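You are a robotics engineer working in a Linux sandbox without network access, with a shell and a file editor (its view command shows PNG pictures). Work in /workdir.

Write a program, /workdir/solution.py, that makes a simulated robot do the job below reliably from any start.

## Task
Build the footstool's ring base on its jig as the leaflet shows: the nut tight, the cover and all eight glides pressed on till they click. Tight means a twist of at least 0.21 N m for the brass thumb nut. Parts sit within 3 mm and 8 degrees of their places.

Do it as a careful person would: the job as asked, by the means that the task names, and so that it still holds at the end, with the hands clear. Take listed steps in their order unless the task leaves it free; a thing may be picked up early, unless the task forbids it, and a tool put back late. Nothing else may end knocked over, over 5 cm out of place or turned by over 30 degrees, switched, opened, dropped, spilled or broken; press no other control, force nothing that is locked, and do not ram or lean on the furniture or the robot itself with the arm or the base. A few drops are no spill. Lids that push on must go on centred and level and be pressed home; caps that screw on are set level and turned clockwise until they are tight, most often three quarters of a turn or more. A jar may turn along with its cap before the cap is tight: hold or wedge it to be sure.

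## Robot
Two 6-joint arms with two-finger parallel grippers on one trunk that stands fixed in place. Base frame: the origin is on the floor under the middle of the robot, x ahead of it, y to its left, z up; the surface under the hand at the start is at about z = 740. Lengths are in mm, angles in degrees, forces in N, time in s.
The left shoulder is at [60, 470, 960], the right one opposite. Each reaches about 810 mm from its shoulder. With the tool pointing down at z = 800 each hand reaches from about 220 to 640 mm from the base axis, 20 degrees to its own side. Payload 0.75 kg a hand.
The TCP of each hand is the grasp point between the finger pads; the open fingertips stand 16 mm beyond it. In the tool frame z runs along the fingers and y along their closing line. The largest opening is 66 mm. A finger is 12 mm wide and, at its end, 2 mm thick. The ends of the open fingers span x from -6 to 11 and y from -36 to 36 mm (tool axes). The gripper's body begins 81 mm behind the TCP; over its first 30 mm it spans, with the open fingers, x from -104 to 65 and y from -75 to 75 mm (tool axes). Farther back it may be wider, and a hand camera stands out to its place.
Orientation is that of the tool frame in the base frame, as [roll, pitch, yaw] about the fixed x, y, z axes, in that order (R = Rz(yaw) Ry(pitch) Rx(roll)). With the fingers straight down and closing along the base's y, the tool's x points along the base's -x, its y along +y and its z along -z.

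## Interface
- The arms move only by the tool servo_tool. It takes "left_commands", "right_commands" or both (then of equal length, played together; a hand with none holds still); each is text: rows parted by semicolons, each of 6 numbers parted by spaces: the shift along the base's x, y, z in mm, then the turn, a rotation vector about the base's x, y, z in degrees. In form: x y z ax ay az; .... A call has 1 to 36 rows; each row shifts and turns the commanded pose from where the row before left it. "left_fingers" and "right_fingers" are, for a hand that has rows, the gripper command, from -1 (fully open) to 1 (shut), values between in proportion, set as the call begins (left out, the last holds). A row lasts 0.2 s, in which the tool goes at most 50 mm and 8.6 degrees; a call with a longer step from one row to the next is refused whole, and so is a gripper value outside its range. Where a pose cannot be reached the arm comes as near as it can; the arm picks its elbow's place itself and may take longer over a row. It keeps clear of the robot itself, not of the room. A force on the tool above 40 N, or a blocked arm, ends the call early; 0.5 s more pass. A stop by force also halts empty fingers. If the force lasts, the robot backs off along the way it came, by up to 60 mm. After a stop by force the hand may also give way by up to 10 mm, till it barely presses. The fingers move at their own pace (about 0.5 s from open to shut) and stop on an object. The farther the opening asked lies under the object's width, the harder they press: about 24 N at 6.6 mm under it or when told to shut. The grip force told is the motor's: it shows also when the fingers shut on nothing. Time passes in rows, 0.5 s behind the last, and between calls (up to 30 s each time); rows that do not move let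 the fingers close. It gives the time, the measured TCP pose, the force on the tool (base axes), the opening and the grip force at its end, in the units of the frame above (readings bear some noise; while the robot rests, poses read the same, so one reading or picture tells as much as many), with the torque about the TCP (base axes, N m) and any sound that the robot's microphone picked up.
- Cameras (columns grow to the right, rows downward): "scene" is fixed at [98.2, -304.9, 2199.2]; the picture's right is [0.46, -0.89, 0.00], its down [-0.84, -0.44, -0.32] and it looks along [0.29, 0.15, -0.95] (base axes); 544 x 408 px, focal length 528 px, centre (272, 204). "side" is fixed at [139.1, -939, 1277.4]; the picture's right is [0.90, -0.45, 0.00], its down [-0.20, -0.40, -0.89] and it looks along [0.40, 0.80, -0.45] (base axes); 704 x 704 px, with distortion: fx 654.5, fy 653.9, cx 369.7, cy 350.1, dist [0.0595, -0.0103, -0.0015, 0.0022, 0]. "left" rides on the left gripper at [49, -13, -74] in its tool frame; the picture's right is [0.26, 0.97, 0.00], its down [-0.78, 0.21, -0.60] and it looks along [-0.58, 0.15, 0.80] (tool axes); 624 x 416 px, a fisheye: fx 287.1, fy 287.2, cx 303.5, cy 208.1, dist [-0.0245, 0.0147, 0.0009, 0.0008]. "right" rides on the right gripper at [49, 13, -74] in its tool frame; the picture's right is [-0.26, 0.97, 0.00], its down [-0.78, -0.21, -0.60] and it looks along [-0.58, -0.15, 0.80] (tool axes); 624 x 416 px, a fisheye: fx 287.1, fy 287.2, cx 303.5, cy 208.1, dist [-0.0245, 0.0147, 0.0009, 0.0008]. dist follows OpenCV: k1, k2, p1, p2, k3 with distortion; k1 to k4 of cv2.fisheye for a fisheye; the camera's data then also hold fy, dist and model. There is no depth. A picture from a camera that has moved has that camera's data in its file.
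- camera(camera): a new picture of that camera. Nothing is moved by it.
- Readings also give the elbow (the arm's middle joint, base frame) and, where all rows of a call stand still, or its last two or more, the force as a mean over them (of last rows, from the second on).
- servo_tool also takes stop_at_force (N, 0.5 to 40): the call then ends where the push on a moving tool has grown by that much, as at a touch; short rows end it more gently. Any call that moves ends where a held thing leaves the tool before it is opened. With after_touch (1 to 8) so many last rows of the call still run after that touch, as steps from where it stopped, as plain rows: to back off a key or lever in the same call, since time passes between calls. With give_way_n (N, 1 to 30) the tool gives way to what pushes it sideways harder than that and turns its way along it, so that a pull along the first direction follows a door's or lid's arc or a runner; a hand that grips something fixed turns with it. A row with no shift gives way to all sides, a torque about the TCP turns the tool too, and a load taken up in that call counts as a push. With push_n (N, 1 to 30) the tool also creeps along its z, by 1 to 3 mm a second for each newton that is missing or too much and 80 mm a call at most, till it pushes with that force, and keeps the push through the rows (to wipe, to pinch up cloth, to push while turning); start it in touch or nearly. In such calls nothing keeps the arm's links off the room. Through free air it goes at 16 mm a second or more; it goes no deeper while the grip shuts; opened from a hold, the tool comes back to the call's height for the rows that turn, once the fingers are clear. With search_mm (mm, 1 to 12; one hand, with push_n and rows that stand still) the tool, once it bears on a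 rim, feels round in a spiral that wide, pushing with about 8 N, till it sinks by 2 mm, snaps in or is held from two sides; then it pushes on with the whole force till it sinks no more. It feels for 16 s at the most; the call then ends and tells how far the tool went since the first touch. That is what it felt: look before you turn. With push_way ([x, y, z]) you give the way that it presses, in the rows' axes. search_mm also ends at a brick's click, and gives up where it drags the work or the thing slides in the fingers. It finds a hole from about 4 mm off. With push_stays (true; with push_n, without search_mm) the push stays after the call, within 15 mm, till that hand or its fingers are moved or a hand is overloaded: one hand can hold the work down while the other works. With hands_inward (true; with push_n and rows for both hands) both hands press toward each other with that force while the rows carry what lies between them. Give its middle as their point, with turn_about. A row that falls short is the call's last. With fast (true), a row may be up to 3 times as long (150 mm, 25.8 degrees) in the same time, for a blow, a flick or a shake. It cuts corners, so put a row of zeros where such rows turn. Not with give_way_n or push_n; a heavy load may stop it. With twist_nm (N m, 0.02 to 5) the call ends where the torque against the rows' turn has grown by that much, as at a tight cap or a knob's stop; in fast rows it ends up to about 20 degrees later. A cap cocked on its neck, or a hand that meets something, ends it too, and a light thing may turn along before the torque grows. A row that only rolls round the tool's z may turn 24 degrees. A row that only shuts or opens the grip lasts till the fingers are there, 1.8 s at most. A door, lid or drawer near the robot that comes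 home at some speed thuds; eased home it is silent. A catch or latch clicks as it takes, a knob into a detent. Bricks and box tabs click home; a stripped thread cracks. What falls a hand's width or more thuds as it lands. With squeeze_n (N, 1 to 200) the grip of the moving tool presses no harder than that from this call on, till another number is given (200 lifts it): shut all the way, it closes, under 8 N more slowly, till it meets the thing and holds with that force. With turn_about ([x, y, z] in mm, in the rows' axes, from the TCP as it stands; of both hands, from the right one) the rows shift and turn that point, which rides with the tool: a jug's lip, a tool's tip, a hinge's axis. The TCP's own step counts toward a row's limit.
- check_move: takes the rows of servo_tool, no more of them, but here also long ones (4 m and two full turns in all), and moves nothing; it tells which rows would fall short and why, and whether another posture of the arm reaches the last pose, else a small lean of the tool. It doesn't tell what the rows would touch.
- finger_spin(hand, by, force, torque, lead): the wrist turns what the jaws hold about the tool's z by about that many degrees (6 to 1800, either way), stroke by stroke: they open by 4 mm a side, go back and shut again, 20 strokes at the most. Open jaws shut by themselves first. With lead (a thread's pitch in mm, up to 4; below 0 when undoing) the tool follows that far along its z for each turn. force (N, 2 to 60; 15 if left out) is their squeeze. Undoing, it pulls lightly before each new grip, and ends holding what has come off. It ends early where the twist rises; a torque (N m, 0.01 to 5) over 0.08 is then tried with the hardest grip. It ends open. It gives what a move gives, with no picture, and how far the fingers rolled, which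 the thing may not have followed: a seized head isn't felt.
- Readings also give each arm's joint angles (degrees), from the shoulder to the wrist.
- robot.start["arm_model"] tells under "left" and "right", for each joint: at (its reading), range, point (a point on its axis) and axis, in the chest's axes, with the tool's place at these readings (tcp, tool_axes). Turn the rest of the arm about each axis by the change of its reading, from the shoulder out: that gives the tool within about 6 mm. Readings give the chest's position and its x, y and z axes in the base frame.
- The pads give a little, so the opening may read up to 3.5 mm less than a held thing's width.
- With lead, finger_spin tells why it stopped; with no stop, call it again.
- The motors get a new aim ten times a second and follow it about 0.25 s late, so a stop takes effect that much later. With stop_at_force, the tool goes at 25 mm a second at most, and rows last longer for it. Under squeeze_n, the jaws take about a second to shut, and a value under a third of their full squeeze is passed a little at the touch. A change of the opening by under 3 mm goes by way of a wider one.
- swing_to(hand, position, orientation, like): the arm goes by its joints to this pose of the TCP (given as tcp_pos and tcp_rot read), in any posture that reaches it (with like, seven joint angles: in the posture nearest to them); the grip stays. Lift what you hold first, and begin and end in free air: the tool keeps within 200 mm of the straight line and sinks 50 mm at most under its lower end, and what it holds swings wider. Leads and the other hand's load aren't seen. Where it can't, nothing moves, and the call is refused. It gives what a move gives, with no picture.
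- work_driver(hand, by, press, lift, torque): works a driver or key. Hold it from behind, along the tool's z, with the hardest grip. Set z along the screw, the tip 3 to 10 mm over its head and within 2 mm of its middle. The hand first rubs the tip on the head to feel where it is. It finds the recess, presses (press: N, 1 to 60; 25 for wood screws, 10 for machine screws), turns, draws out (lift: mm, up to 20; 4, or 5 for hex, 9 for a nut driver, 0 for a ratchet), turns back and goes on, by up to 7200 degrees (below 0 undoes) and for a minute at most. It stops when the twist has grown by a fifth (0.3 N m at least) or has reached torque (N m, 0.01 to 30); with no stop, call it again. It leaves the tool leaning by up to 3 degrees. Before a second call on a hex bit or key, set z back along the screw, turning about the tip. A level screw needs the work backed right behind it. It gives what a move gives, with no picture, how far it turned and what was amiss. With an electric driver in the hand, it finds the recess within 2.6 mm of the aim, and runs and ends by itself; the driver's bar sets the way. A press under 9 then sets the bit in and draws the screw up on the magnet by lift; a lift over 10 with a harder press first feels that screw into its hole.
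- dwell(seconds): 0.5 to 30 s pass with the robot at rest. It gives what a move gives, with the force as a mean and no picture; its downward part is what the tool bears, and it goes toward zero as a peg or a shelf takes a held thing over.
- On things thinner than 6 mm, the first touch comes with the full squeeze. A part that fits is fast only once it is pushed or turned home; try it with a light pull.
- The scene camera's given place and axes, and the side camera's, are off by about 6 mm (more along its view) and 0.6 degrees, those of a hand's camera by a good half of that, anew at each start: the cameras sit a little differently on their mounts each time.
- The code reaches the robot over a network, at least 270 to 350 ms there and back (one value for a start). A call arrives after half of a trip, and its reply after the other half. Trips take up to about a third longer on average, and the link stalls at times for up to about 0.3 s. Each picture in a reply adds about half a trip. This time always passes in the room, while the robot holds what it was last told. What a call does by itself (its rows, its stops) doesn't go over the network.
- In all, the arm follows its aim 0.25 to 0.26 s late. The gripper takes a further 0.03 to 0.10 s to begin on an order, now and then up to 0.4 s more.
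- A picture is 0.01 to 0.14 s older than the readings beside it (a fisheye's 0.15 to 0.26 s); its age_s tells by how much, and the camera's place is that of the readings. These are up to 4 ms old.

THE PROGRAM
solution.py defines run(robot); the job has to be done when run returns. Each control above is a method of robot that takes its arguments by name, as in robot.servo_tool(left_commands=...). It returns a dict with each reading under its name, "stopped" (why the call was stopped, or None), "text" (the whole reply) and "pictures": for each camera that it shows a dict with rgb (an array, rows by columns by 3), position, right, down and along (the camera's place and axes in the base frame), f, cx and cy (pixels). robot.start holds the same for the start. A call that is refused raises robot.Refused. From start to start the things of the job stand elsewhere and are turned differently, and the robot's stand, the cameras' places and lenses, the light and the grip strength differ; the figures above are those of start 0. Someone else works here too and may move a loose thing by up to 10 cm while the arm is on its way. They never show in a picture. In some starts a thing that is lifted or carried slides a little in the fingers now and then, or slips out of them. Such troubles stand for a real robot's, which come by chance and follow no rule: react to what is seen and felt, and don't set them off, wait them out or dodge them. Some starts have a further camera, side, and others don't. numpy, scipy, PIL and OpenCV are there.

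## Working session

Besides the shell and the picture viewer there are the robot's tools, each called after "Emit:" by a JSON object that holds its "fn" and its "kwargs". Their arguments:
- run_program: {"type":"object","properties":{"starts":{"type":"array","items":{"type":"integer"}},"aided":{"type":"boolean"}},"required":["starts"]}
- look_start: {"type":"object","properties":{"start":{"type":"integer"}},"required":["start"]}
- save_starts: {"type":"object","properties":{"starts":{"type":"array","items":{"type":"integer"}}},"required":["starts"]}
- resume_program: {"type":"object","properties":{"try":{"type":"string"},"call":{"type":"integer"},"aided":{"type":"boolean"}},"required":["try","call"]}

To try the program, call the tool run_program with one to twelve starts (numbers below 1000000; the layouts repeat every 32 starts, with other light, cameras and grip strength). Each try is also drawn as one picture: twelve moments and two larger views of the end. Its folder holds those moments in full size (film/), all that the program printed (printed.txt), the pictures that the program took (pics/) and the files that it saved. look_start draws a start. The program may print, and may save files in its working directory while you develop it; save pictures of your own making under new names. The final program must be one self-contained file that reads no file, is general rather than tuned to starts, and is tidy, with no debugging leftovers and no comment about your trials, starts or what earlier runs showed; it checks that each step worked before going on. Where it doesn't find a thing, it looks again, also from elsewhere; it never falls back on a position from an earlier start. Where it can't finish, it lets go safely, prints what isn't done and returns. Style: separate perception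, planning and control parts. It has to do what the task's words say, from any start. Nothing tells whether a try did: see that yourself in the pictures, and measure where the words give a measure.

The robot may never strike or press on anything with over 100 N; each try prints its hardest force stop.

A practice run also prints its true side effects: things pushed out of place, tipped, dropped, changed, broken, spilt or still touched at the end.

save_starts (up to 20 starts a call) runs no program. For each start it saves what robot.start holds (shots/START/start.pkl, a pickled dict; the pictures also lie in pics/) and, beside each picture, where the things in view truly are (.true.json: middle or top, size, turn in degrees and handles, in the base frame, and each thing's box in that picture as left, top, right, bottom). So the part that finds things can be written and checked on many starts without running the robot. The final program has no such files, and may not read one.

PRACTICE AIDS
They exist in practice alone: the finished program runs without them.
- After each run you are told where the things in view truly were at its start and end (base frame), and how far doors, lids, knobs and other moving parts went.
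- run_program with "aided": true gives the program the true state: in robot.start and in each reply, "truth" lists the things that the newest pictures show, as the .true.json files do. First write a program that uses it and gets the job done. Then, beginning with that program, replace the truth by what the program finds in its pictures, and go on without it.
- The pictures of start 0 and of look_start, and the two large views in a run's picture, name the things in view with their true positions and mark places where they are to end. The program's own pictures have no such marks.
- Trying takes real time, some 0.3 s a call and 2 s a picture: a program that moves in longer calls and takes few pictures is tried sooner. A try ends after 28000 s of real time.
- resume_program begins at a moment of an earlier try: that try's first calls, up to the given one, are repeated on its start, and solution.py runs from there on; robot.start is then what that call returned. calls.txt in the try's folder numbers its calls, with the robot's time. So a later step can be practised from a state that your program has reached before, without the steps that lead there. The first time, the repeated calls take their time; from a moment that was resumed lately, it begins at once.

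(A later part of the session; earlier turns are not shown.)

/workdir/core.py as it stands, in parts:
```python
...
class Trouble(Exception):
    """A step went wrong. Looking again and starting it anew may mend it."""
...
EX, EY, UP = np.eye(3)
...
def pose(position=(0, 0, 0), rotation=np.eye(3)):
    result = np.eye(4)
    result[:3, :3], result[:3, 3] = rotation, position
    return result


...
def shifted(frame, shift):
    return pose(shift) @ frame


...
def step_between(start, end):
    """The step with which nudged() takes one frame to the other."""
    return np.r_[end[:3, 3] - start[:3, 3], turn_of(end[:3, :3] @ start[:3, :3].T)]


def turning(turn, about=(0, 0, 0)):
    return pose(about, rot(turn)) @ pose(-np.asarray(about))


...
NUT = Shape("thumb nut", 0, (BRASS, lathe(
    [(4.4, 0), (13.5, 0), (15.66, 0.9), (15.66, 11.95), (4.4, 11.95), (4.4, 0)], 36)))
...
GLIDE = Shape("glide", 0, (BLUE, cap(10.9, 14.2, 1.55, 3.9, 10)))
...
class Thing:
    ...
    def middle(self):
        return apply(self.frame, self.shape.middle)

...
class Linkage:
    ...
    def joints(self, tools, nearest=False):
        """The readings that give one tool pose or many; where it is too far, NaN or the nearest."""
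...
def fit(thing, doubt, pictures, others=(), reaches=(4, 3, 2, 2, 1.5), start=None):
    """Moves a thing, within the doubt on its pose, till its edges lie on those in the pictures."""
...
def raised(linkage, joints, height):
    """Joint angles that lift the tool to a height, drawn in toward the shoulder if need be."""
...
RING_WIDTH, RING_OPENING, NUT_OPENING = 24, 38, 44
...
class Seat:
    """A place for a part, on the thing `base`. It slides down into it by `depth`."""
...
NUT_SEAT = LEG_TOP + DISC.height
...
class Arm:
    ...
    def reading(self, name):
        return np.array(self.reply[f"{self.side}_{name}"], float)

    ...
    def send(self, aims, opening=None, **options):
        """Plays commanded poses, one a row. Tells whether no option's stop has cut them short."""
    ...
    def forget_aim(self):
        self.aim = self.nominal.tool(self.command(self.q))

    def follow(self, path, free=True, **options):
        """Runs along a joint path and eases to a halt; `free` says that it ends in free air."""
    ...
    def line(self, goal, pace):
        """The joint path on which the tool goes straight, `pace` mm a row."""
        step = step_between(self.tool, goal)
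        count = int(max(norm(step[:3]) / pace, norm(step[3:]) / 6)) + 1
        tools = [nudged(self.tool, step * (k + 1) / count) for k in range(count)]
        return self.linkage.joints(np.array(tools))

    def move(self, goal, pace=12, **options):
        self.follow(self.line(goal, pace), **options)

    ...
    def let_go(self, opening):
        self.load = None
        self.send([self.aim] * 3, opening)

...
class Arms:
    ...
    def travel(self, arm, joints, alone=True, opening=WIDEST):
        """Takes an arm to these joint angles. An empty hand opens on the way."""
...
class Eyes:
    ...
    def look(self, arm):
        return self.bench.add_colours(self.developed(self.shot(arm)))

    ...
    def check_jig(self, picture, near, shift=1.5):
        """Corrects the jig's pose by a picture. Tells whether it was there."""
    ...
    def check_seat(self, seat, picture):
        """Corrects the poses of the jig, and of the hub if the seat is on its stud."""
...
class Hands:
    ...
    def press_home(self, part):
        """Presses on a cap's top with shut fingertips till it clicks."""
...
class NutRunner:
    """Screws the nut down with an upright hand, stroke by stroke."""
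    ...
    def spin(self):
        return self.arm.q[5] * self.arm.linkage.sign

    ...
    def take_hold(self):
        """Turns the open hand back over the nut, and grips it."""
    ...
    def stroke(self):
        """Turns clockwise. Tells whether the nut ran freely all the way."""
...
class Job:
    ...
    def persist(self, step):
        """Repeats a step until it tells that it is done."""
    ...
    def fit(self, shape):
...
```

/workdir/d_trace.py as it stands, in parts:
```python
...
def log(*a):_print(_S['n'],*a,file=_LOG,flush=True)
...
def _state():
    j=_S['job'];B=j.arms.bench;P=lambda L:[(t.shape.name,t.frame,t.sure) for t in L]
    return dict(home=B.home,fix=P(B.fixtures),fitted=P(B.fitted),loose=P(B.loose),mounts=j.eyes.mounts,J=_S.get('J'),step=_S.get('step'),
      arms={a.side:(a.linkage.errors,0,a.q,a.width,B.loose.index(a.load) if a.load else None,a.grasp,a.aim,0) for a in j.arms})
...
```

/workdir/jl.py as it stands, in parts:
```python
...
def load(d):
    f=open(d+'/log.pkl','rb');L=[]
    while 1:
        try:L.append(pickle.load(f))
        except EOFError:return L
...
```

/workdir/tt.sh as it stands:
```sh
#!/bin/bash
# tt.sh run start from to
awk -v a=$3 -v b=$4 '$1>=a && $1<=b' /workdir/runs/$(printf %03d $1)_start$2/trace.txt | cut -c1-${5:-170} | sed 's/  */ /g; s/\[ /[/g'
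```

```bash
cd /workdir; cat sp.py | head -40; python3 - <<'E'
import pickle,numpy as np
np.set_printoptions(precision=1,suppress=True,linewidth=200)
f=open('runs/036_start102/log.pkl','rb');L=[]
while 1:
    try:L.append(pickle.load(f))
    except EOFError:break
for n,k,r,a in L:
    if 266<=n<=296 or 317<=n<=377:
        print(n,r['left_joint angles'][-1],r['left_ft_torque'],r['left_contact_force'],r['left_tcp_pos'],r['left_width'])
E
```

```text
from core import *
import pickle,sys,glob,os
from dv import mont
np.set_printoptions(precision=2,suppress=True,linewidth=200)
SH={s.name:s for s in(JIG,CLUTTER,TRAY,RACK,LEAFLET,*PARTS)}
NAMES={'stool leg':LEG,'stool hub':HUB,'clamp disc':DISC,'brass thumb nut':NUT,'hub cover':COVER,'ring glide':GLIDE}
class Snap:
    def __init__(s,run,start=None,n=None):
        s.file=run if start is None else f'runs/{run:03d}_start{start}/s{n:04d}.pkl'
        s.side,d,s.truth,st=pickle.load(open(s.file,'rb'));s.st=st;s.d=d
        T=lambda L:[Thing(SH[n],f,u) for n,f,u in L];B=s.B=Bench(st['home']);B.fixtures=T(st['fix']);B.jig=B.fixtures[0];B.fitted=T(st['fitted']);B.loose=T(st['loose'])
        s.links={k:Linkage(k,v[0]) for k,v in st['arms'].items()}
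        e,_,s.q,s.w,l,s.grasp,*_=st['arms'][s.side];s.K=s.links[s.side];s.load=None if l is None else B.loose[l];s.tool=s.K.tool(s.q)
    def pic(s):
        d=dict(s.d);d['rgb']=cv2.imdecode(d['rgb'],1)
        return s.B.add_colours(Shot(s.side,s.q,s.w,Picture(d)).develop(s.st['mounts'][s.side],s.K))
    def true(s,part):
        T=[t for t in s.truth if NAMES.get(t['name']) is part.shape]
        if not T:return None,None
        P=[apply(s.B.home,vec(*t['centre'])-s.st['J']) for t in T];k=norm(np.array(P)-part.middle).argmin();return P[k],T[k]
def view(pic,things,at,half=80,size=480,others=()):
    c=pic.pixels(at);k=size/2/half;M=np.array([[k,0,size/2-k*c[0]],[0,k,size/2-k*c[1]]])
    im=cv2.warpAffine(pic.rgb,M,(size,size),flags=cv2.INTER_CUBIC)
    for t,col in zip(things,itertools.cycle(((255,0,0),(0,255,0),(0,255,255),(255,0,255)))):
        o=Outline(t,pic,others)
        for p in pic.pixels(apply(t.frame,o.points)):cv2.circle(im,tuple(np.round((M@np.r_[p,1])*16).astype(int)),14,col,-1,cv2.LINE_AA,4)
    return im
def sheet(ims,cols=3,out='v/a.png'):
    ims=ims+[ims[0]*0]*(-len(ims)%cols);cv2.imwrite(out,np.vstack([np.hstack(ims[i:i+cols]) for i in range(0,len(ims),cols)])[...,::-1])
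def LOG(run,start):
    f=open(f'runs/{run:03d}_start{start}/log.pkl','rb');out={}
    while 1:
        try:n,k,r,a=pickle.load(f);out[n]=(k,r,a)
        except EOFError:return out
def Q(r,side):return Linkage(side).joints(pose(r[side+'_tcp_pos'],Rotation.from_euler('xyz',r[side+'_tcp_rot'],degrees=True).as_matrix()),True)
266 134.7 [-0.14, 0.02, -0.09] [-4.9, 3.8, 2.6] [510.8, 76.7, 831.3] 30.5
267 111.3 [0.22, 0.13, -0.2] [5.3, -3.8, -0.3] [511.7, 76.3, 831.6] 30.5
268 111.0 [-0.09, 0.16, 0.13] [-1.9, 1.9, -0.7] [511.7, 76.3, 831.6] 30.5
269 109.6 [-0.22, 0.0, 0.17] [-13.1, 11.3, -2.4] [511.8, 76.3, 831.6] 30.5
270 108.0 [0.12, 0.24, 0.13] [1.3, -0.7, 0.8] [512.0, 76.1, 831.6] 30.5
271 106.4 [0.25, 0.42, 0.15] [9.2, -9.1, 2.4] [512.2, 76.1, 831.6] 30.5
272 105.0 [-0.14, 0.05, 0.17] [-7.8, 5.6, -1.9] [512.0, 76.2, 831.7] 30.5
273 103.7 [-0.13, 0.06, 0.19] [-3.5, 3.2, -0.5] [512.1, 76.2, 831.7] 30.5
274 102.3 [-0.01, 0.26, 0.18] [-1.0, 0.9, -0.5] [512.1, 76.1, 831.7] 30.5
275 100.7 [0.09, 0.36, 0.14] [8.6, -7.9, 2.0] [512.2, 76.1, 831.7] 30.5
276 99.1 [0.15, 0.51, 0.2] [11.4, -9.2, 3.7] [512.5, 76.0, 831.5] 30.5
277 97.7 [0.14, 0.41, 0.2] [8.4, -7.7, 1.7] [512.5, 76.0, 831.5] 30.5
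278 96.2 [0.14, 0.39, 0.16] [8.8, -8.0, 1.5] [512.5, 76.0, 831.6] 30.5
279 94.7 [0.06, 0.28, 0.19] [-1.1, 0.1, -0.6] [512.5, 76.0, 831.6] 30.5
280 93.4 [0.04, 0.29, 0.24] [-1.1, 0.5, -0.1] [512.5, 76.0, 831.6] 30.5
281 91.9 [0.21, 0.52, 0.22] [10.5, -9.5, 3.8] [512.6, 75.9, 831.6] 30.5
282 90.5 [0.18, 0.43, 0.27] [10.0, -8.3, 1.8] [512.6, 75.8, 831.6] 30.5
283 89.6 [0.22, 0.47, 0.24] [10.6, -9.0, 2.4] [512.6, 75.8, 831.6] 30.5
284 88.8 [0.21, 0.51, 0.28] [10.2, -9.7, 2.5] [512.6, 75.8, 831.7] 30.5
285 87.9 [0.24, 0.52, 0.29] [10.6, -9.6, 2.4] [512.7, 75.8, 831.7] 30.5
286 87.6 [0.14, 0.38, 0.27] [1.4, -2.3, 1.4] [512.6, 75.8, 831.7] 30.5
287 86.8 [0.26, 0.59, 0.22] [12.3, -11.3, 4.7] [512.7, 75.7, 831.7] 30.5
288 86.0 [0.27, 0.54, 0.25] [11.1, -9.8, 3.8] [512.8, 75.7, 831.7] 30.5
289 85.3 [0.28, 0.58, 0.31] [12.0, -11.0, 4.1] [512.7, 75.7, 831.7] 30.5
290 84.4 [0.08, 0.03, 0.26] [-5.8, 4.8, -2.6] [512.5, 75.8, 831.9] 30.5
291 83.9 [0.0, 0.0, 0.28] [-6.9, 5.5, -2.1] [512.5, 75.8, 831.9] 30.5
292 83.0 [0.0, -0.03, 0.28] [-7.8, 6.2, -2.1] [512.5, 75.8, 831.9] 30.5
293 82.5 [-0.02, -0.04, 0.25] [-7.7, 5.8, -1.4] [512.5, 75.8, 831.9] 30.5
294 81.6 [-0.03, -0.07, 0.22] [-8.8, 6.9, -1.7] [512.5, 75.8, 831.9] 30.5
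295 81.2 [0.02, 0.0, 0.22] [-7.4, 4.1, -2.3] [512.6, 75.8, 832.0] 30.5
296 80.4 [-0.08, -0.07, 0.12] [-6.7, 5.3, -0.7] [511.8, 76.5, 832.0] 44.5
317 134.8 [-0.09, -0.12, -0.02] [-12.4, 10.5, 0.1] [512.2, 74.2, 832.0] 30.1
318 -59.6 [0.01, 0.23, -0.16] [7.3, -4.8, 0.3] [509.8, 71.5, 832.7] 30.1
319 -60.0 [0.26, 0.48, 0.12] [11.5, -10.1, 4.8] [510.0, 71.9, 832.4] 30.1
320 -61.4 [-0.21, 0.21, 0.13] [0.6, -0.3, 0.0] [509.9, 72.1, 832.4] 30.1
321 -62.9 [-0.23, 0.05, 0.16] [-12.1, 9.1, -2.5] [509.7, 72.2, 832.5] 30.1
322 -64.4 [-0.24, 0.02, 0.14] [-11.7, 9.9, -2.8] [509.6, 72.3, 832.5] 30.1
323 -65.9 [0.08, 0.2, 0.11] [-0.2, -0.1, 0.4] [509.7, 72.2, 832.4] 30.1
324 -67.4 [-0.04, 0.18, 0.15] [-2.2, 2.0, -0.9] [509.8, 72.1, 832.5] 30.1
325 -69.0 [0.01, 0.25, 0.1] [0.0, 0.3, -0.3] [509.8, 72.1, 832.4] 30.1
326 -70.5 [0.04, 0.25, 0.15] [-1.8, 1.7, 0.9] [509.7, 72.1, 832.4] 30.1
327 -72.0 [0.02, 0.19, 0.17] [-2.3, 1.4, 0.8] [509.7, 72.1, 832.4] 30.1
328 -73.4 [0.23, 0.47, 0.17] [9.2, -8.3, 3.7] [509.7, 72.1, 832.4] 30.1
329 -74.8 [0.31, 0.74, 0.19] [11.2, -9.1, 5.6] [509.7, 72.1, 832.4] 30.1
330 -76.4 [0.14, 0.19, 0.18] [-4.5, 3.1, 0.3] [509.5, 72.1, 832.4] 30.1
331 -77.8 [0.43, 0.74, 0.16] [10.6, -9.0, 5.2] [509.6, 72.1, 832.4] 30.1
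332 -79.2 [-0.23, 0.04, 0.16] [-12.4, 10.5, -2.8] [509.4, 72.1, 832.5] 30.1
333 -80.6 [0.4, 0.71, 0.2] [10.4, -9.6, 4.8] [509.6, 72.1, 832.4] 30.1
334 -82.4 [0.21, 0.34, 0.15] [0.6, -1.0, 1.6] [509.4, 72.1, 832.4] 30.1
335 -83.9 [0.18, 0.24, 0.16] [-3.7, 2.3, 0.6] [509.3, 72.3, 832.3] 30.1
336 -85.3 [0.28, 0.61, 0.19] [5.3, -5.6, 2.4] [509.3, 72.2, 832.3] 30.1
337 -86.8 [0.41, 0.68, 0.18] [10.7, -9.9, 4.8] [509.3, 72.3, 832.3] 30.1
338 -88.5 [0.03, 0.15, 0.19] [-9.9, 8.5, -1.9] [509.1, 72.4, 832.4] 30.1
339 -89.9 [0.38, 0.69, 0.19] [8.4, -6.8, 4.1] [509.3, 72.3, 832.2] 30.1
340 -90.1 [0.02, 0.1, 0.11] [1.6, -0.8, 0.1] [510.0, 71.5, 833.0] 44.2
341 135.5 [-0.06, -0.11, -0.14] [1.8, -1.2, -2.6] [511.3, 77.4, 835.6] 44.2
342 134.9 [-0.07, -0.05, 0.09] [-12.0, 11.3, 0.2] [510.8, 74.3, 834.5] 44.2
343 134.8 [0.02, 0.06, 0.1] [1.7, -3.8, 2.6] [512.3, 73.9, 831.7] 44.2
344 134.8 [-0.05, -0.09, -0.02] [-4.5, 3.8, -0.3] [511.3, 75.8, 831.5] 44.2
345 134.8 [0.11, 0.14, -0.08] [3.5, -3.3, 3.8] [511.7, 75.8, 831.5] 31.4
346 -124.5 [0.46, 0.18, -0.28] [6.0, -5.1, 0.2] [508.8, 72.5, 832.0] 31.5
347 -124.4 [0.56, 0.21, 0.2] [3.9, -4.4, 2.0] [508.8, 72.5, 831.9] 31.5
348 -125.5 [0.13, 0.13, 0.27] [-4.0, 2.4, -1.1] [508.7, 72.5, 831.9] 31.5
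349 -126.4 [0.54, 0.39, 0.23] [8.6, -7.6, 2.0] [508.8, 72.4, 831.8] 31.5
350 -127.0 [0.56, 0.4, 0.31] [8.7, -8.1, 3.6] [509.1, 72.3, 831.7] 31.5
351 -127.9 [0.25, 0.0, 0.29] [-9.1, 6.9, -1.3] [508.8, 72.5, 831.8] 31.5
352 -128.1 [0.33, 0.29, 0.29] [8.1, -7.8, 1.4] [509.0, 72.3, 831.7] 31.5
353 -129.2 [-0.02, -0.08, 0.28] [-8.9, 6.9, -3.9] [508.6, 72.6, 831.8] 31.5
354 -129.5 [-0.07, -0.07, 0.28] [-10.2, 8.2, -3.3] [508.6, 72.6, 831.9] 31.5
355 -130.4 [0.5, 0.3, 0.33] [10.3, -9.3, 4.0] [509.1, 72.5, 831.7] 31.5
356 -131.1 [-0.04, -0.04, 0.29] [-10.3, 8.5, -4.9] [508.7, 72.7, 831.9] 31.5
357 -132.0 [0.54, 0.33, 0.28] [12.1, -10.5, 3.8] [509.1, 72.6, 831.7] 31.5
358 -132.5 [-0.02, -0.05, 0.31] [-7.4, 4.5, -3.8] [508.8, 72.8, 831.8] 31.5
359 -133.1 [0.03, -0.01, 0.4] [-10.5, 7.9, -3.8] [508.8, 72.8, 831.9] 31.3
360 -134.0 [0.55, 0.32, 0.34] [11.9, -10.8, 3.7] [509.2, 72.7, 831.7] 31.5
361 -134.7 [0.04, -0.05, 0.29] [-8.6, 6.0, -3.4] [508.9, 72.8, 831.9] 31.5
362 -135.4 [0.02, -0.04, 0.36] [-10.5, 8.7, -3.5] [508.9, 72.9, 831.9] 31.5
363 -135.9 [-0.02, -0.09, 0.28] [-7.6, 7.0, -3.9] [509.0, 72.9, 831.8] 31.5
364 -136.8 [0.43, 0.21, 0.31] [9.0, -8.5, 2.7] [509.3, 72.8, 831.7] 31.5
365 -137.5 [-0.01, -0.06, 0.35] [-9.5, 8.1, -3.2] [508.9, 73.0, 831.8] 31.5
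366 -138.3 [0.02, -0.03, 0.3] [-9.7, 8.6, -4.6] [508.9, 73.0, 831.9] 31.4
367 -138.8 [-0.03, -0.03, 0.25] [-8.4, 7.4, -2.7] [509.2, 72.9, 831.7] 31.4
368 -139.6 [0.32, 0.18, 0.35] [10.0, -8.2, 3.3] [509.9, 72.8, 831.9] 31.4
369 -140.4 [0.46, 0.23, 0.27] [12.2, -10.3, 3.4] [509.9, 73.0, 831.8] 31.4
370 -140.7 [-0.05, -0.03, 0.27] [-5.0, 4.0, -2.6] [509.6, 73.1, 832.0] 31.0
371 -141.5 [-0.03, -0.1, 0.26] [-9.9, 8.0, -3.1] [509.4, 73.3, 832.1] 31.0
372 -142.6 [0.24, 0.0, 0.24] [0.3, -0.9, -0.2] [509.5, 73.2, 832.1] 30.9
373 -142.8 [0.1, 0.16, 0.25] [-0.6, 0.3, -1.1] [509.4, 73.2, 832.0] 31.1
374 -143.9 [0.3, -0.02, 0.23] [0.6, -0.3, -0.4] [509.0, 73.1, 831.8] 30.8
375 -144.5 [0.48, 0.23, 0.16] [11.5, -9.7, 3.9] [509.3, 73.1, 831.6] 30.8
376 -145.6 [0.0, -0.05, 0.12] [-10.2, 8.7, -3.9] [508.7, 73.3, 831.7] 30.9
377 -145.7 [-0.05, -0.07, 0.0] [-8.5, 6.1, 0.1] [507.9, 73.5, 832.5] 44.0
```

```bash
cd /workdir; grep -n "NUT" src/b_shapes.py src/j_grasps.py src/k_seats.py | cut -c1-170; cat > nutplot.py <<'E'
import pickle,numpy as np,glob,sys,re,cv2
def load(d):
    f=open(d+'/log.pkl','rb');L={}
    while 1:
        try:n,k,r,a=pickle.load(f);L[n]=(k,r,a)
        except EOFError:return L
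if __name__=='__main__':
  ims=[]
  for d in sorted(sum([glob.glob(p) for p in sys.argv[1:]],[])):
    T=[l.split() for l in open(d+'/trace.txt') if ' stroke ' in l or ' tighten ' in l]
    if not T: continue
    L=load(d);a,b=int(T[-2][0]),int(T[-1][0]);side='left' if 'left_commands' in L[a][0] else 'right'
    idle=np.median([float(t[4]) for t in T if t[2]=='True'])
    R=[L[n][1] for n in range(a+1,b+1) if n in L];q=np.array([r[side+'_joint angles'][-1] for r in R]);q=abs(q-q[0]);t=np.array([r[side+'_ft_torque'][2] for r in R]);w=np.array([r[side+'_width'] for r in R])
    im=np.full((200,300,3),255,np.uint8);P=lambda x,y:(int(10+x*9),int(190-y*350))
    for y,c in((idle,(0,150,0)),(idle+.21,(0,0,255))):cv2.line(im,P(0,y),P(32,y),c,1)
    for x in(0,10,20,30):cv2.line(im,P(x,0),P(x,.5),(220,220,220),1)
    for x,y,v in zip(q,t,w):cv2.circle(im,P(x,y),2,(0,0,0),-1);cv2.circle(im,P(x,(v-29)/20),1,(255,0,0),-1)
    cv2.putText(im,f'{d[5:]} {side[0]} {T[-2][3]} w{w[0]}',(5,14),0,.45,(0,0,0));ims.append(im)
  ims+= [ims[0]*0]*(-len(ims)%5);cv2.imwrite('v/a.png',np.vstack([np.hstack(ims[i:i+5]) for i in range(0,len(ims),5)]))
E
python3 nutplot.py 'runs/03[0-3]_*' 'runs/036*'
```

```text
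src/b_shapes.py:117:NUT = Shape("thumb nut", 0, (BRASS, lathe(
src/b_shapes.py:121:PARTS = {HUB: 1, LEG: 4, DISC: 1, NUT: 1, COVER: 1, GLIDE: 8}
src/j_grasps.py:5:GRIP_WIDTHS = {HUB: [55], LEG: [16.4, 9], DISC: [53], NUT: [31], COVER: [42], GLIDE: [21, 14]}
src/j_grasps.py:6:RING_WIDTH, RING_OPENING, NUT_OPENING = 24, 38, 44
src/j_grasps.py:10:TIPPED = {HUB: [84], DISC: [90], NUT: [90], COVER: [90, 180], GLIDE: [90, 180]}
src/k_seats.py:6:NUT_SEAT = LEG_TOP + DISC.height
src/k_seats.py:24:        height = {DISC: LEG_TOP, NUT: THREAD_START, COVER: NUT_SEAT + 1}[shape]
```

View /workdir/v/a.png

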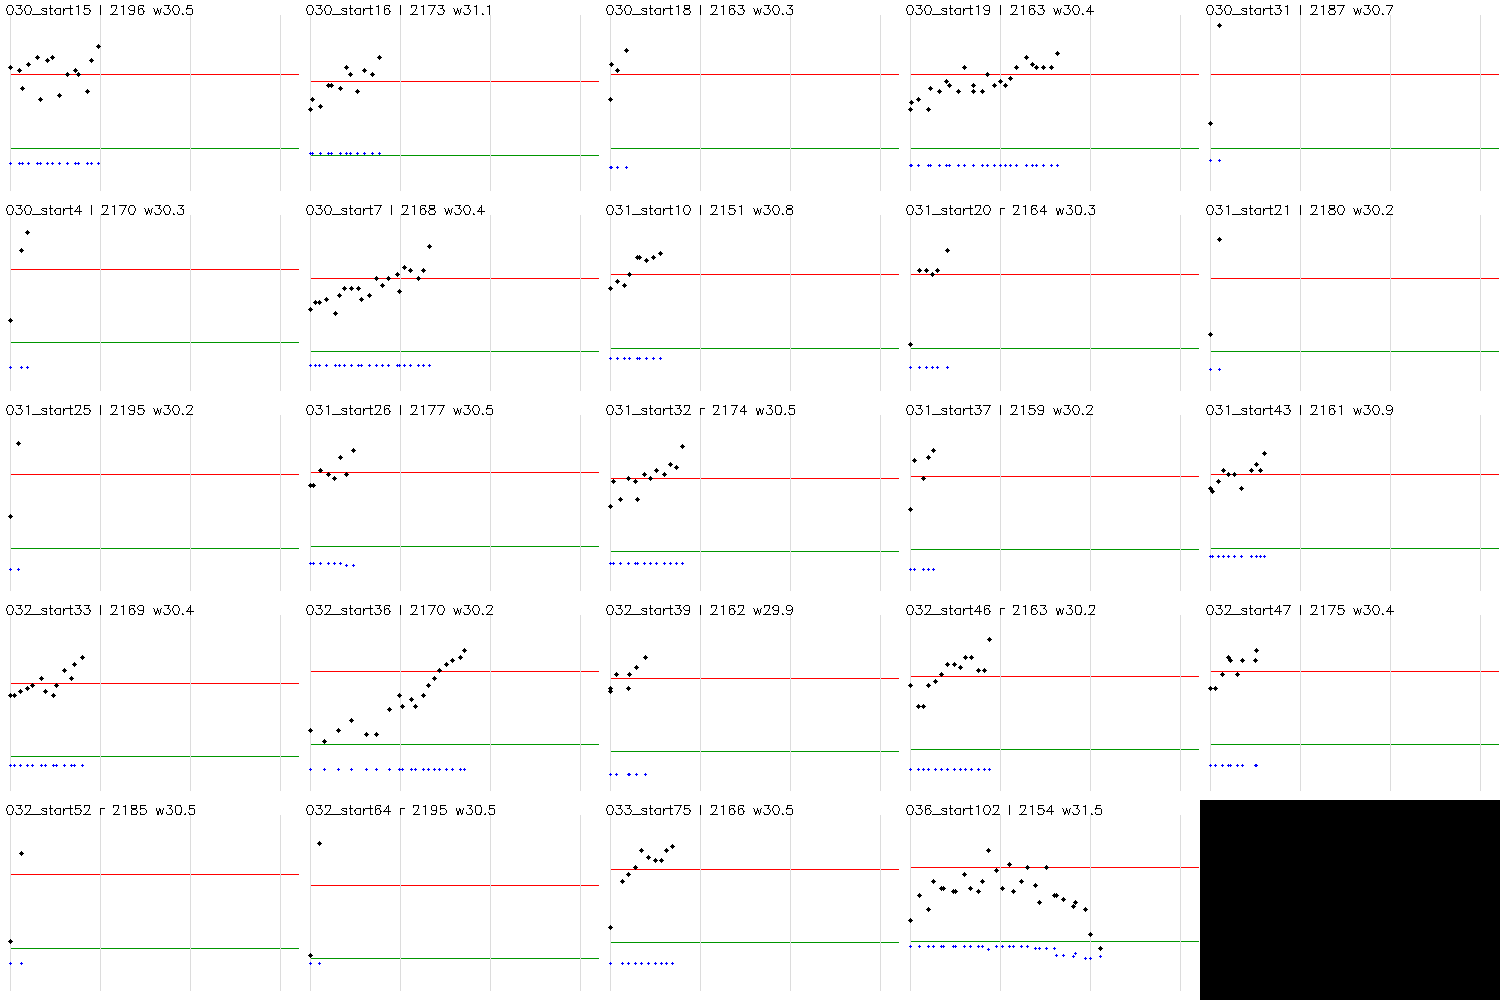

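```bash
cd /workdir; sed -n 112,121p src/b_shapes.py; sed -n 1,12p src/k_seats.py; grep -n "def pinch" -A12 src/j_grasps.py; python3 - <<'E'
from nutplot import *
ims=[]
for d in sorted(glob.glob('runs/02[7-9]_*')+glob.glob('runs/03[0-3]_*')+glob.glob('runs/036*')):
    try:T=[l.split() for l in open(d+'/trace.txt') if ' stroke ' in l or ' tighten ' in l]
    except:continue
    for i,t in enumerate(T[:-1]):
        if t[1]!='tighten':continue
        L=load(d);a,b=int(T[i-1][0]),int(t[0]);side='left' if 'left_commands' in L[a][0] else 'right'
        idle=np.median([float(t[4]) for t in T if t[2]=='True'])
        R=[L[n][1] for n in range(a+1,b+1) if n in L];q=np.array([r[side+'_joint angles'][-1] for r in R]);q0=q[0];q=abs(q-q[0]);t=np.array([r[side+'_ft_torque'][2] for r in R]);w=np.array([r[side+'_width'] for r in R])
        im=np.full((160,300,3),255,np.uint8);P=lambda x,y:(int(10+x*9),int(155-y*350))
        for y,c in((idle,(0,150,0)),(idle+.21,(0,0,255))):cv2.line(im,P(0,y),P(32,y),c,1)
        for x,y,v in zip(q,t,w):cv2.circle(im,P(x,y),2,(0,0,0),-1);cv2.circle(im,P(x,(v-29)/20),1,(255,0,0),-1)
        cv2.putText(im,f'{d[5:]} {side[0]} {T[i-1][3]} q{q0}',(5,14),0,.45,(0,0,0));ims.append(im)
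ims+= [ims[0]*0]*(-len(ims)%5);cv2.imwrite('v/a.png',np.vstack([np.hstack(ims[i:i+5]) for i in range(0,len(ims),5)]))
E
ls runs/036_start102/step0*
```

```text
            (PLAIN, lathe([(3.95, 39.7), (3.95, STUD_TOP - 1), (2.9, STUD_TOP), (0, STUD_TOP)], 20),
             *fourfold(pin(3.05, 39.7, 48.4, HUB_PINS, point=2.7), 45)))
LEG = Shape("leg", 360, (DARK, leg_bar(), washer(8.35, 3.75, 0, 10),
                         washer(10.85, 4.35, 39.8, 50.2, (LEG_SPAN, 0, 0))))
DISC = Shape("clamp disc", 0, (PLAIN, washer(27, 4.55, 0, 8, sides=48)))
NUT = Shape("thumb nut", 0, (BRASS, lathe(
    [(4.4, 0), (13.5, 0), (15.66, 0.9), (15.66, 11.95), (4.4, 11.95), (4.4, 0)], 36)))
COVER = Shape("cover", 0, (PLAIN, cap(21.4, 21, 4.85, 18, 15)))
GLIDE = Shape("glide", 0, (BLUE, cap(10.9, 14.2, 1.55, 3.9, 10)))
PARTS = {HUB: 1, LEG: 4, DISC: 1, NUT: 1, COVER: 1, GLIDE: 8}
# ======================================================================================
# Planning: the seats of the parts, and where the jig has to stand
# ======================================================================================

LEG_TOP = FLANGE_TOP + 10
NUT_SEAT = LEG_TOP + DISC.height
THREAD_START, THREAD_PITCH = STUD_TOP - 4, 1.25
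UPRIGHT_REACH = 580  # from a shoulder, with the fingers straight down over the stud
LEANING_REACH, MOST_LEAN = 598, 3.3  # the same, with the fingers leaning by so many degrees
JIG_FOOTING = 131  # from the bench's edge to the jig's middle, for its feet to stay on the bench


13:def pinch(point, yaw, pitch, beyond):
14-    """The tool pose whose pads meet on a point, with the fingertips `beyond` mm past it."""
15-    return pointing(point, yaw, pitch) @ pose((-PAD_MIDDLE, 0, beyond - FINGERTIP))
16-
17-
18-def round_grasps(shape):
19-    """Kinds of grasp across a round part: one for each pitch, and on the hub for each yaw."""
20-    middle, half = (FLANGE_TOP - 5, 9) if shape is HUB else (shape.height / 2, shape.height / 2)
21-    period = shape.period or 10
22-    for pitch, first in itertools.product(range(-177, 180, 6), range(0, period, 10)):
23-        slant = wrap(pitch, 90 if half > 7 else 180)
24-        room = min(0.85 * half - 0.4, 6.3) - 5.3 * abs(sind(slant))
25-        beyond = np.clip(room / cosd(slant), 0, 6)
runs/036_start102/step01_0040.pkl
runs/036_start102/step02_0040.pkl
runs/036_start102/step03_0071.pkl
runs/036_start102/step04_0093.pkl
runs/036_start102/step05_0113.pkl
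runs/036_start102/step06_0136.pkl
runs/036_start102/step07_0157.pkl
runs/036_start102/step08_0163.pkl
runs/036_start102/step09_0192.pkl
```

View /workdir/v/a.png

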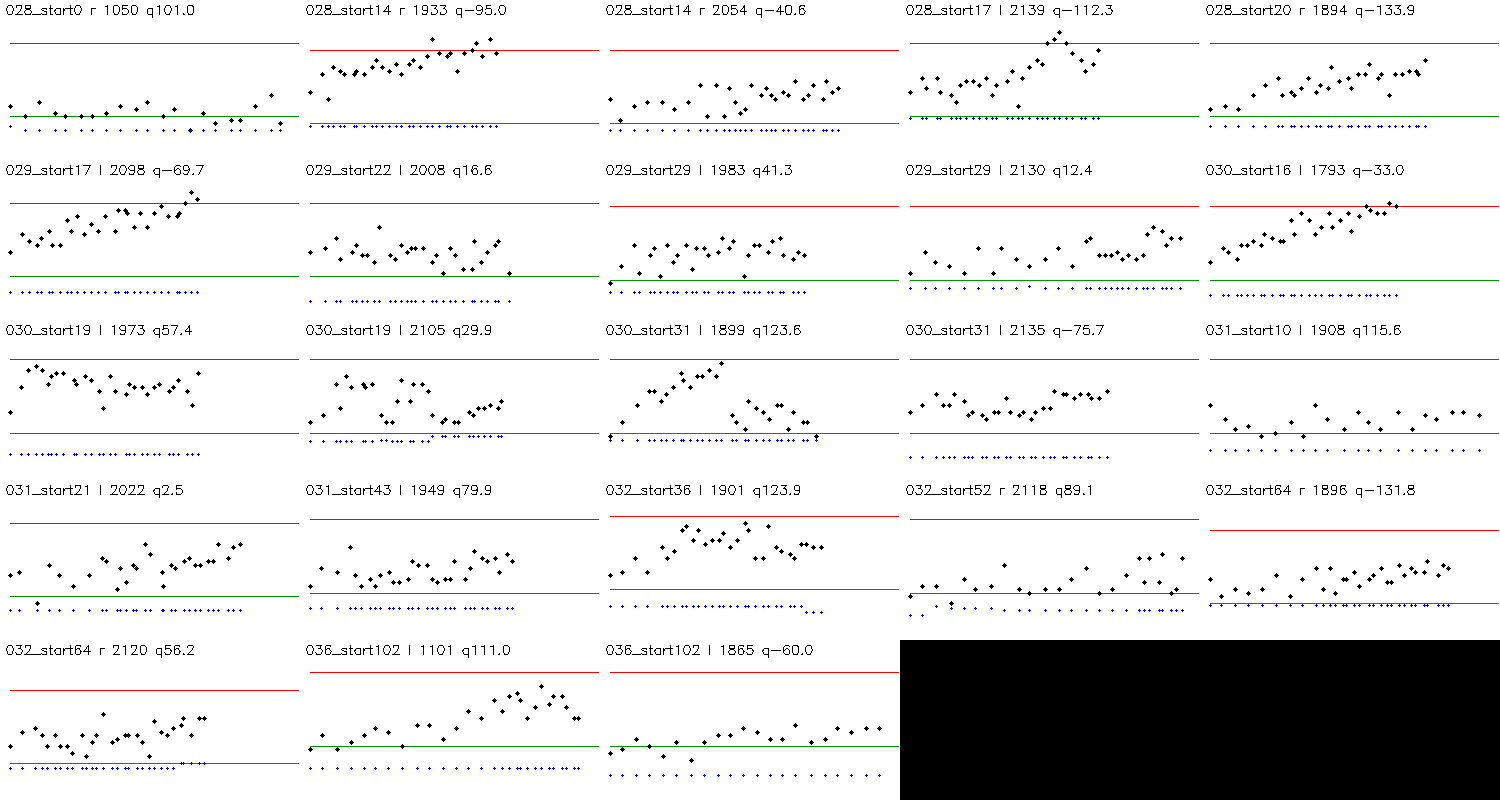

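```bash
cd /workdir; cat > x_nut.py <<'E'
while not job.fit(NUT): pass
R=NutRunner(job.hands);arm=R.arm;eyes=job.eyes
def tool(spin,turned,old=R.tool): return shifted(old(spin,turned),2.5*UP)
R.tool=tool
def yaw():
    t=arm.robot.camera(camera=arm.side)['truth'];return [(x['name'][-3:],x['yaw'],x['centre'][2]) for x in t if x['name'] in('brass thumb nut','stool hub','clamp disc')]
start = arm.linkage.joints(R.tool(-R.STROKE, R.turned), nearest=True)
A.travel(arm, raised(arm.linkage, start, R.tool(0, 0)[2, 3] + 35))
eyes.check_seat(Seat(R.hub, pose(UP * NUT_SEAT)), eyes.look(arm))
log('yaw',yaw())
arm.move(shifted(R.tool(-R.STROKE, R.turned), 8 * UP), opening=NUT_OPENING)
while R.turned<2100:
    R.take_hold();log('held',step_between(R.tool(-R.STROKE,R.turned),arm.tool))
    left=2130-R.turned
    if left>270:R.stroke()
    else:
        s=R.spin();arm.follow(arm.linkage.joints(np.array([R.tool(t-R.STROKE,R.turned+t) for t in np.linspace(0,left,34)[1:]])),free=False);R.turned+=R.spin()-s
    arm.let_go(NUT_OPENING);log('yaw',R.turned,yaw())
pickle.dump(_state(),open(f"nut_{_S['n']:04d}.pkl",'wb'))
R.take_hold();log('held',step_between(R.tool(-R.STROKE,R.turned),arm.tool));s=R.spin()
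for i in range(45):
    a=arm.aim@turning(UP*2);arm.send([a]*7);t1=arm.reading('ft_torque')[2]
    wind=step_between(arm.nominal.tool(arm.q),arm.aim)[5]
    log('tight',round(R.turned+R.spin()-s,1),t1,round(wind,2),arm.width,yaw() if i%2 else '')
arm.let_go(NUT_OPENING);log(yaw())
A.travel(arm, raised(arm.linkage, arm.q, arm.tool[2, 3] + 40))
raise Trouble('end')
E
echo "{'tries':6,'resume':'/workdir/runs/036_start102/step09_0192.pkl','exp':{9:'x_nut.py'}}" > cfg.txt; python3 - <<'E'
import re
s=open('x_nut.py').read().replace("while not job.fit(NUT): pass","job.persist(lambda:job.fit(NUT))");open('x_nut.py','w').write(s)
E
```

```text
(no output)
```

Emit:
{"fn": "resume_program", "kwargs": {"try": "036_start102", "call": 192, "aided": true}}

```text
start 102: the program ran to its end; ended at 854 s after 180 calls; force stops 0; side effects: none; picture: runs/037_start102/film.png
truly, at the start (base frame, mm): stool leg middle [412.0, 421.0, 761.0], turned -90.0 degrees; stool leg middle [476.0, 433.0, 759.0], turned 97.0 degrees; stool leg middle [586.0, 420.0, 757.0], turned 72.0 degrees; stool leg middle [703.0, 379.0, 749.0], turned 136.0 degrees; stool hub middle [657.0, -176.0, 781.0], turned -43.0 degrees; clamp disc middle [597.0, -281.0, 759.0], turned -90.0 degrees; brass thumb nut middle [502.0, -395.0, 746.0], turned -136.0 degrees; hub cover middle [331.0, -208.0, 750.0], turned 55.0 degrees; ring glide middle [367.0, -362.0, 747.0], turned -81.0 degrees; ring glide middle [528.0, -273.0, 756.0], turned -61.0 degrees; ring glide middle [499.0, -193.0, 756.0], turned 101.0 degrees; ring glide middle [557.0, -118.0, 752.0], turned 137.0 degrees; ring glide middle [553.0, -225.0, 756.0], turned -39.0 degrees; ring glide middle [650.0, -363.0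, 747.0], turned -74.0 degrees; ring glide middle [316.0, -84.0, 747.0], turned -60.0 degrees; ring glide middle [460.0, -289.0, 756.0], turned 155.0 degrees
truly, at the end (base frame, mm): stool leg middle [455.0, 133.0, 820.0], turned 136.0 degrees; stool leg middle [574.0, 133.0, 820.0], turned 44.0 degrees; stool leg middle [574.0, 15.0, 820.0], turned -44.0 degrees; stool leg middle [455.0, 15.0, 820.0], turned -134.0 degrees; stool hub middle [514.0, 74.0, 790.0], turned -1.0 degrees; clamp disc middle [514.0, 75.0, 809.0], turned -103.0 degrees; brass thumb nut middle [514.0, 74.0, 819.0], turned -173.0 degrees; hub cover middle [331.0, -208.0, 750.0], turned 55.0 degrees; ring glide middle [367.0, -362.0, 747.0], turned -81.0 degrees; ring glide middle [528.0, -273.0, 756.0], turned -61.0 degrees; ring glide middle [499.0, -193.0, 756.0], turned 101.0 degrees; ring glide middle [557.0, -118.0, 752.0], turned 137.0 degrees; ring glide middle [553.0, -225.0, 756.0], turned -39.0 degrees; ring glide middle [650.0, -363.0, 747.0], turned -74.0 degrees; ring glide middle [316.0, -84.0, 747.0], turned -60.0 degrees; ring glide middle [460.0, -289.0, 756.0], turned 155.0 degrees
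GAVE UP at 9 372 calls 37 pics 6 cpu None ['214:felt']
```

```bash
cd /workdir; grep "yaw\|held\|tight\|stroke\|!!\|nut'" runs/037_start102/trace.txt | cut -c1-150; ls runs/037_start102/nut*
```

```text
214    !! None stopped in row 2 (right hand): it sank and bears again, or is held from two sides; the commanded pose is now the measured one []
214     felt [-1.7 -1.6 -3.6  2.9 -1.9 -0.8] {'stopped': 'stopped in row 2 (right hand): it sank and bears again, or is held from two sides; the comma
224 yaw [('hub', 0.0, 789.0), ('isc', -81.0, 809.0), ('nut', -132.0, 826.0)]
229 held [-0.2 -0.9  2.1 -0.   0.  -0.3]
230   stroke True 269 0.11 30.3 [-7.1  4.1 -4.2] [-1.9  0.4  2.2 -0.4  0.4  5.1]
232 yaw 269.4619848214896 [('hub', -1.0, 789.0), ('isc', -81.0, 809.0), ('nut', -36.0, 826.0)]
237 held [-0.1 -1.   2.3 -0.   0.   0. ]
238   stroke True 539 0.07 30.5 [ 12.  -11.6  -0.1] [ 0.3  0.3  1.7 -0.1 -0.1  4.9]
240 yaw 538.9860621489443 [('hub', -2.0, 789.0), ('isc', -81.0, 809.0), ('nut', 54.0, 825.0)]
245 held [-0.5  0.3  0.2  0.2  0.  -0.1]
246   stroke True 809 0.12 30.2 [ 12.6 -11.9   0.4] [-0.5  0.1  0.4 -0.   0.2  5. ]
248 yaw 808.6700341093906 [('hub', -1.0, 789.0), ('isc', -80.0, 809.0), ('nut', 143.0, 824.0)]
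253 held [-0.2  0.6 -3.4  0.3  0.2 -0. ]
254    !! None stopped in row 5 (left hand): the torque grew by the amount asked; the commanded pose is now the measured one []
254   stroke False 836 0.17 30.0 [ 3.1 -0.6 -1.3] [-0.3  0.4 -3.4  0.2  0.9  5.4]
256 yaw 836.4772928245667 [('hub', -1.0, 789.0), ('isc', -80.0, 809.0), ('nut', 116.0, 824.0)]
260 held [-0.7  0.   2.8 -0.   0.   0.1]
261   stroke True 1106 0.14 30.4 [ 11.9 -11.4   0.2] [-0.2 -0.2  1.7 -0.3  0.2  5. ]
263 yaw 1106.1399981382465 [('hub', -2.0, 789.0), ('isc', -80.0, 809.0), ('nut', -156.0, 823.0)]
268 held [-0.4 -0.2 -2.6 -0.1  0.  -0.1]
269   stroke True 1376 0.08 29.9 [ 13.6 -12.8  -1.8] [-2.2  0.7 -1.2 -0.2  0.4  5. ]
271 yaw 1375.9482385593064 [('hub', 0.0, 789.0), ('isc', -79.0, 809.0), ('nut', -66.0, 822.0)]
277 held [-0.3 -0.6 -0.8 -0.2 -0.1 -0.1]
279   stroke True 1645 0.1 30.4 [-4.   1.1 -5.6] [-1.8 -0.   2.3  0.1  0.5  4.9]
281 yaw 1645.4090673279557 [('hub', 0.0, 789.0), ('isc', -78.0, 809.0), ('nut', 24.0, 821.0)]
286 held [-0.5  0.6 -3.   0.1  0.   0.2]
287   stroke True 1915 0.15 30.1 [ 5.7 -5.8 -4.3] [-2.4  0.3 -1.6  0.1  0.6  4.9]
289 yaw 1914.7958563694422 [('hub', -1.0, 789.0), ('isc', -100.0, 809.0), ('nut', 115.0, 820.0)]
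294 held [-0.3 -0.7  1.4 -0.  -0.2  0.1]
297 yaw 2129.2202076390513 [('hub', -1.0, 789.0), ('isc', -100.0, 809.0), ('nut', -101.0, 819.0)]
301 held [-0.5  0.8  0.3 -0.2  0.   0.1]
302 tight 2130.5 0.16 -0.48 30.4 
304 tight 2132.8 0.12 -0.19 30.4 [('hub', -1.0, 790.0), ('isc', -100.0, 810.0), ('nut', -103.0, 820.0)]
305 tight 2134.7 0.17 -0.29 30.4 
307 tight 2136.6 0.12 -0.41 30.4 [('hub', -1.0, 791.0), ('isc', -100.0, 811.0), ('nut', -106.0, 821.0)]
308 tight 2138.7 0.19 -0.4 30.4 
310 tight 2140.7 0.11 -0.32 30.4 [('hub', -1.0, 792.0), ('isc', -100.0, 812.0), ('nut', -110.0, 822.0)]
311 tight 2142.7 0.12 -0.32 30.4 
313 tight 2144.7 0.13 -0.43 30.4 [('hub', -2.0, 790.0), ('isc', -100.0, 810.0), ('nut', -113.0, 820.0)]
314 tight 2146.7 0.17 -0.33 30.3 
316 tight 2148.5 0.11 -0.52 30.3 [('hub', -2.0, 793.0), ('isc', -101.0, 813.0), ('nut', -117.0, 823.0)]
317 tight 2150.5 0.2 -0.55 30.3 
319 tight 2152.5 0.15 -0.55 30.3 [('hub', -1.0, 791.0), ('isc', -101.0, 811.0), ('nut', -120.0, 821.0)]
320 tight 2154.5 0.13 -0.56 30.3 
322 tight 2156.3 0.2 -0.75 30.3 [('hub', -1.0, 792.0), ('isc', -101.0, 811.0), ('nut', -124.0, 821.0)]
323 tight 2158.5 0.2 -0.55 30.3 
325 tight 2160.2 0.17 -0.85 30.3 [('hub', -1.0, 792.0), ('isc', -101.0, 812.0), ('nut', -128.0, 822.0)]
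326 tight 2162.2 0.24 -0.85 30.3 
328 tight 2164.3 0.3 -0.86 30.3 [('hub', -2.0, 791.0), ('isc', -101.0, 810.0), ('nut', -131.0, 820.0)]
329 tight 2166.1 0.2 -0.96 30.3 
331 tight 2168.1 0.25 -0.95 30.3 [('hub', -1.0, 792.0), ('isc', -101.0, 812.0), ('nut', -135.0, 822.0)]
332 tight 2170.0 0.25 -1.05 30.3 
334 tight 2172.4 0.24 -0.66 30.4 [('hub', -2.0, 792.0), ('isc', -101.0, 811.0), ('nut', -139.0, 821.0)]
335 tight 2174.4 0.22 -0.66 30.4 
337 tight 2176.4 0.25 -0.66 30.4 [('hub', -2.0, 791.0), ('isc', -102.0, 811.0), ('nut', -143.0, 821.0)]
338 tight 2178.3 0.21 -0.86 30.4 
340 tight 2180.4 0.26 -0.85 30.4 [('hub', -2.0, 792.0), ('isc', -102.0, 811.0), ('nut', -147.0, 821.0)]
341 tight 2182.2 0.29 -0.95 30.4 
343 tight 2184.2 0.28 -0.94 30.4 [('hub', -2.0, 793.0), ('isc', -102.0, 813.0), ('nut', -150.0, 823.0)]
344 tight 2186.1 0.29 -1.03 30.4 
346 tight 2188.0 0.33 -1.12 30.4 [('hub', -2.0, 793.0), ('isc', -102.0, 813.0), ('nut', -154.0, 823.0)]
347 tight 2190.3 0.38 -0.91 30.4 
349 tight 2192.2 0.36 -1.0 30.4 [('hub', -2.0, 793.0), ('isc', -102.0, 813.0), ('nut', -158.0, 823.0)]
350 tight 2194.2 0.36 -1.0 30.4 
352 tight 2195.9 0.42 -1.29 30.4 [('hub', -2.0, 793.0), ('isc', -102.0, 812.0), ('nut', -161.0, 822.0)]
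353 tight 2198.1 0.44 -1.07 30.4 
355 tight 2199.7 0.48 -1.46 30.4 [('hub', -2.0, 793.0), ('isc', -102.0, 812.0), ('nut', -165.0, 822.0)]
356 tight 2201.7 0.45 -1.45 30.4 
358 tight 2203.7 0.56 -1.54 30.6 [('hub', -2.0, 793.0), ('isc', -103.0, 812.0), ('nut', -168.0, 822.0)]
359 tight 2205.6 0.51 -1.63 30.6 
361 tight 2207.7 0.55 -1.52 30.6 [('hub', -2.0, 793.0), ('isc', -103.0, 812.0), ('nut', -171.0, 822.0)]
362 tight 2209.6 0.58 -1.61 30.7 
364 tight 2211.9 0.51 -1.29 30.9 [('hub', -2.0, 793.0), ('isc', -103.0, 812.0), ('nut', -172.0, 822.0)]
365 tight 2214.1 0.47 -1.08 30.8 
367 tight 2215.9 0.48 -1.27 31.1 [('hub', -2.0, 793.0), ('isc', -103.0, 812.0), ('nut', -173.0, 822.0)]
368 tight 2218.2 0.4 -1.05 31.2 
370 [('hub', -1.0, 790.0), ('isc', -103.0, 809.0), ('nut', -173.0, 819.0)]
runs/037_start102/nut_0297.pkl
```

```bash
cd /workdir; python3 - <<'E'
import glob,json,numpy as np
for f in sorted(glob.glob('runs/035_start102/pics/*.json'))[-50:]:
    d=json.load(open(f));p=np.array(d['position']);a=np.array(d['along']);t=(853-p[2])/a[2]
    print(f[-14:-5].strip('/'),(p+t*a).round()[:2],round(t),end=' | ')
E
echo; grep -H "pop" runs/0[23]*/trace.txt | cut -c1-150 | head -20
```

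```text
635_right [380. -26.] 128 | 645_right [376. -28.] 130 | 647_right [ 453. -284.] 34 | 656_right [ 498. -108.] 124 | 665_right [ 499. -103.] 122 | 668_right [ 364. -363.] 21 | 677_right [356.  37.] 122 | 686_right [356.  42.] 123 | 689_right [ 458. -182.] 25 | 700_right [591. -47.] 120 | 708_right [590. -51.] 124 | 710_right [ 481. -320.] 7 | 719_right [395. 141.] 116 | 732_right [395. 146.] 113 | 736_right [ 548. -235.] 29 | 745_right [330. -97.] 0 | 752_right [ 358. -128.] 92 | 754_right [282. -75.] 93 | 756_right [ 309. -101.] 93 | 759_left [320. -63.] 22 | 771_left [528. 259.] 125 | 779_left [523. 254.] 135 | 782_right [ 559. -117.] 29 | 791_right [366. -78.] 13 | 798_right [406. -77.] 94 | 800_right [353. -38.] 116 | 802_right [371. -64.] 171 | 806_left [354. -43.] 35 | 815_left [578. 164.] 119 | 824_left [576. 165.] 126 | 827_right [ 439. -518.] -156 | 838_right [ 392. -241.] 12 | 846_right [ 441. -285.] 92 | 848_right [ 414. -211.] 122 | 850_right [ 418. -257.] 159 | 852_right [ 430. -238.] 32 | 862_right [382. -63.] 23 | 869_right [405. -86.] 99 | 871_right [346. -28.] 110 | 873_right [378. -68.] 174 | 876_left [171. -62.] -90 | 886_left [637. 107.] 124 | 895_left [633. 104.] 120 | 907_left [784.  50.] 345 | 909_left [757. -16.] 339 | 911_left [620.  87.] 121 | 922_left [631.  99.] 123 | 935_left [644. -40.] 443 | 937_left [680.  23.] 450 | 939_left [609. -29.] 382 | 
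runs/023_start9/trace.txt:301    !! pop None []
runs/025_start1/trace.txt:569    !! pop None []
runs/025_start27/trace.txt:318    !! pop None []
runs/025_start5/trace.txt:455    !! pop None []
runs/030_start15/trace.txt:603    !! pop None []
```

```bash
cd /workdir; ./tt.sh 30 15 596 612 | grep -v track | cut -c1-160; ./tt.sh 25 1 563 575 | grep -v track | cut -c1-160; cat > x_press.py <<'E'
for a in A:a.forget_aim()
print('heard',job.robot.start.get('heard'))
arm=A.by_side['left']
def z():
    t=arm.robot.camera(camera='left')['truth'];print([(x['centre'],x['tilt']) for x in t if x['name']=='ring glide' and x['centre'][1]>200])
z()
p=max([p for p in B.fitted if p.shape is GLIDE],key=lambda p:p.middle[1]);p.clicked=False
job.eyes.check_jig(job.eyes.look(arm),p.middle,3)
job.hands.press_home(p);print('clicked now',p.clicked);z()
raise Trouble('end')
E
f=$(ls /workdir/runs/036_start102/step19*); echo "{'tries':6,'resume':'$f','exp':{19:'x_press.py'}}" > cfg.txt; cat cfg.txt
```

```text
596 in hand True | true [-43. 190. 137.] t1 y47.0 err [-0.3 -1. -0.3] tilt 1
597 at [0.5 0.3 20.4] aim [0. 0. 20.] [9.1 -3.3 -2.3]
598 at [0.1 -0. 14.5] aim [0. 0. 15.] [1.3 0.3 1.9]
599 at [0.4 -0.1 11.7] aim [0. 0. 11.] [1. -0.3 2.1]
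600 at [-0.3 -0.1 0. ] aim [0. 0. -1.] [-0.2 -0.5 4. ]
600 inserted [-0.3 -0.1 0. 0.1 -0. -0. ] 27 [21. 32. 85. 33. 66. 73.]
601 !! snap None []
601 push 4 [465.5 199.8 863.6] [3. -1.2 5.7]
603 !! pop None []
605 sits 1 True [0.2 -0.3 1.7] | true [-52. 170. 112.] t0 y47.0 err [0. -0.5 0.7] tilt 2
605 press home
609 !! snap None []
611 pressed True
611 STEP 18 a glide pressed on
611 CARRY glide [43.4 -273.8 16.1] 6 True
568 gripped 21.1 23.4 [-0.4 0.1 1.1 0.2 0.1 -0.1]
569 !! pop None []
569 put left [-58.9 173.2 107.6] 0 8
572 in hand | true [-66. 202. 133.] t2 y-111.0 err [0.1 -0.6 0.3] tilt 0
573 at [0. 1.5 18.2] aim [0. 0. 20.] [-5.6 2. 1.1]
574 at [0.3 0.3 15.2] aim [0. 0. 15.] [0.8 0.8 2.2]
575 at [-0.5 0.2 10.5] aim [0. 0. 11.] [-3.4 1.1 2.2]
{'tries':6,'resume':'/workdir/runs/036_start102/step19_0677.pkl','exp':{19:'x_press.py'}}
```

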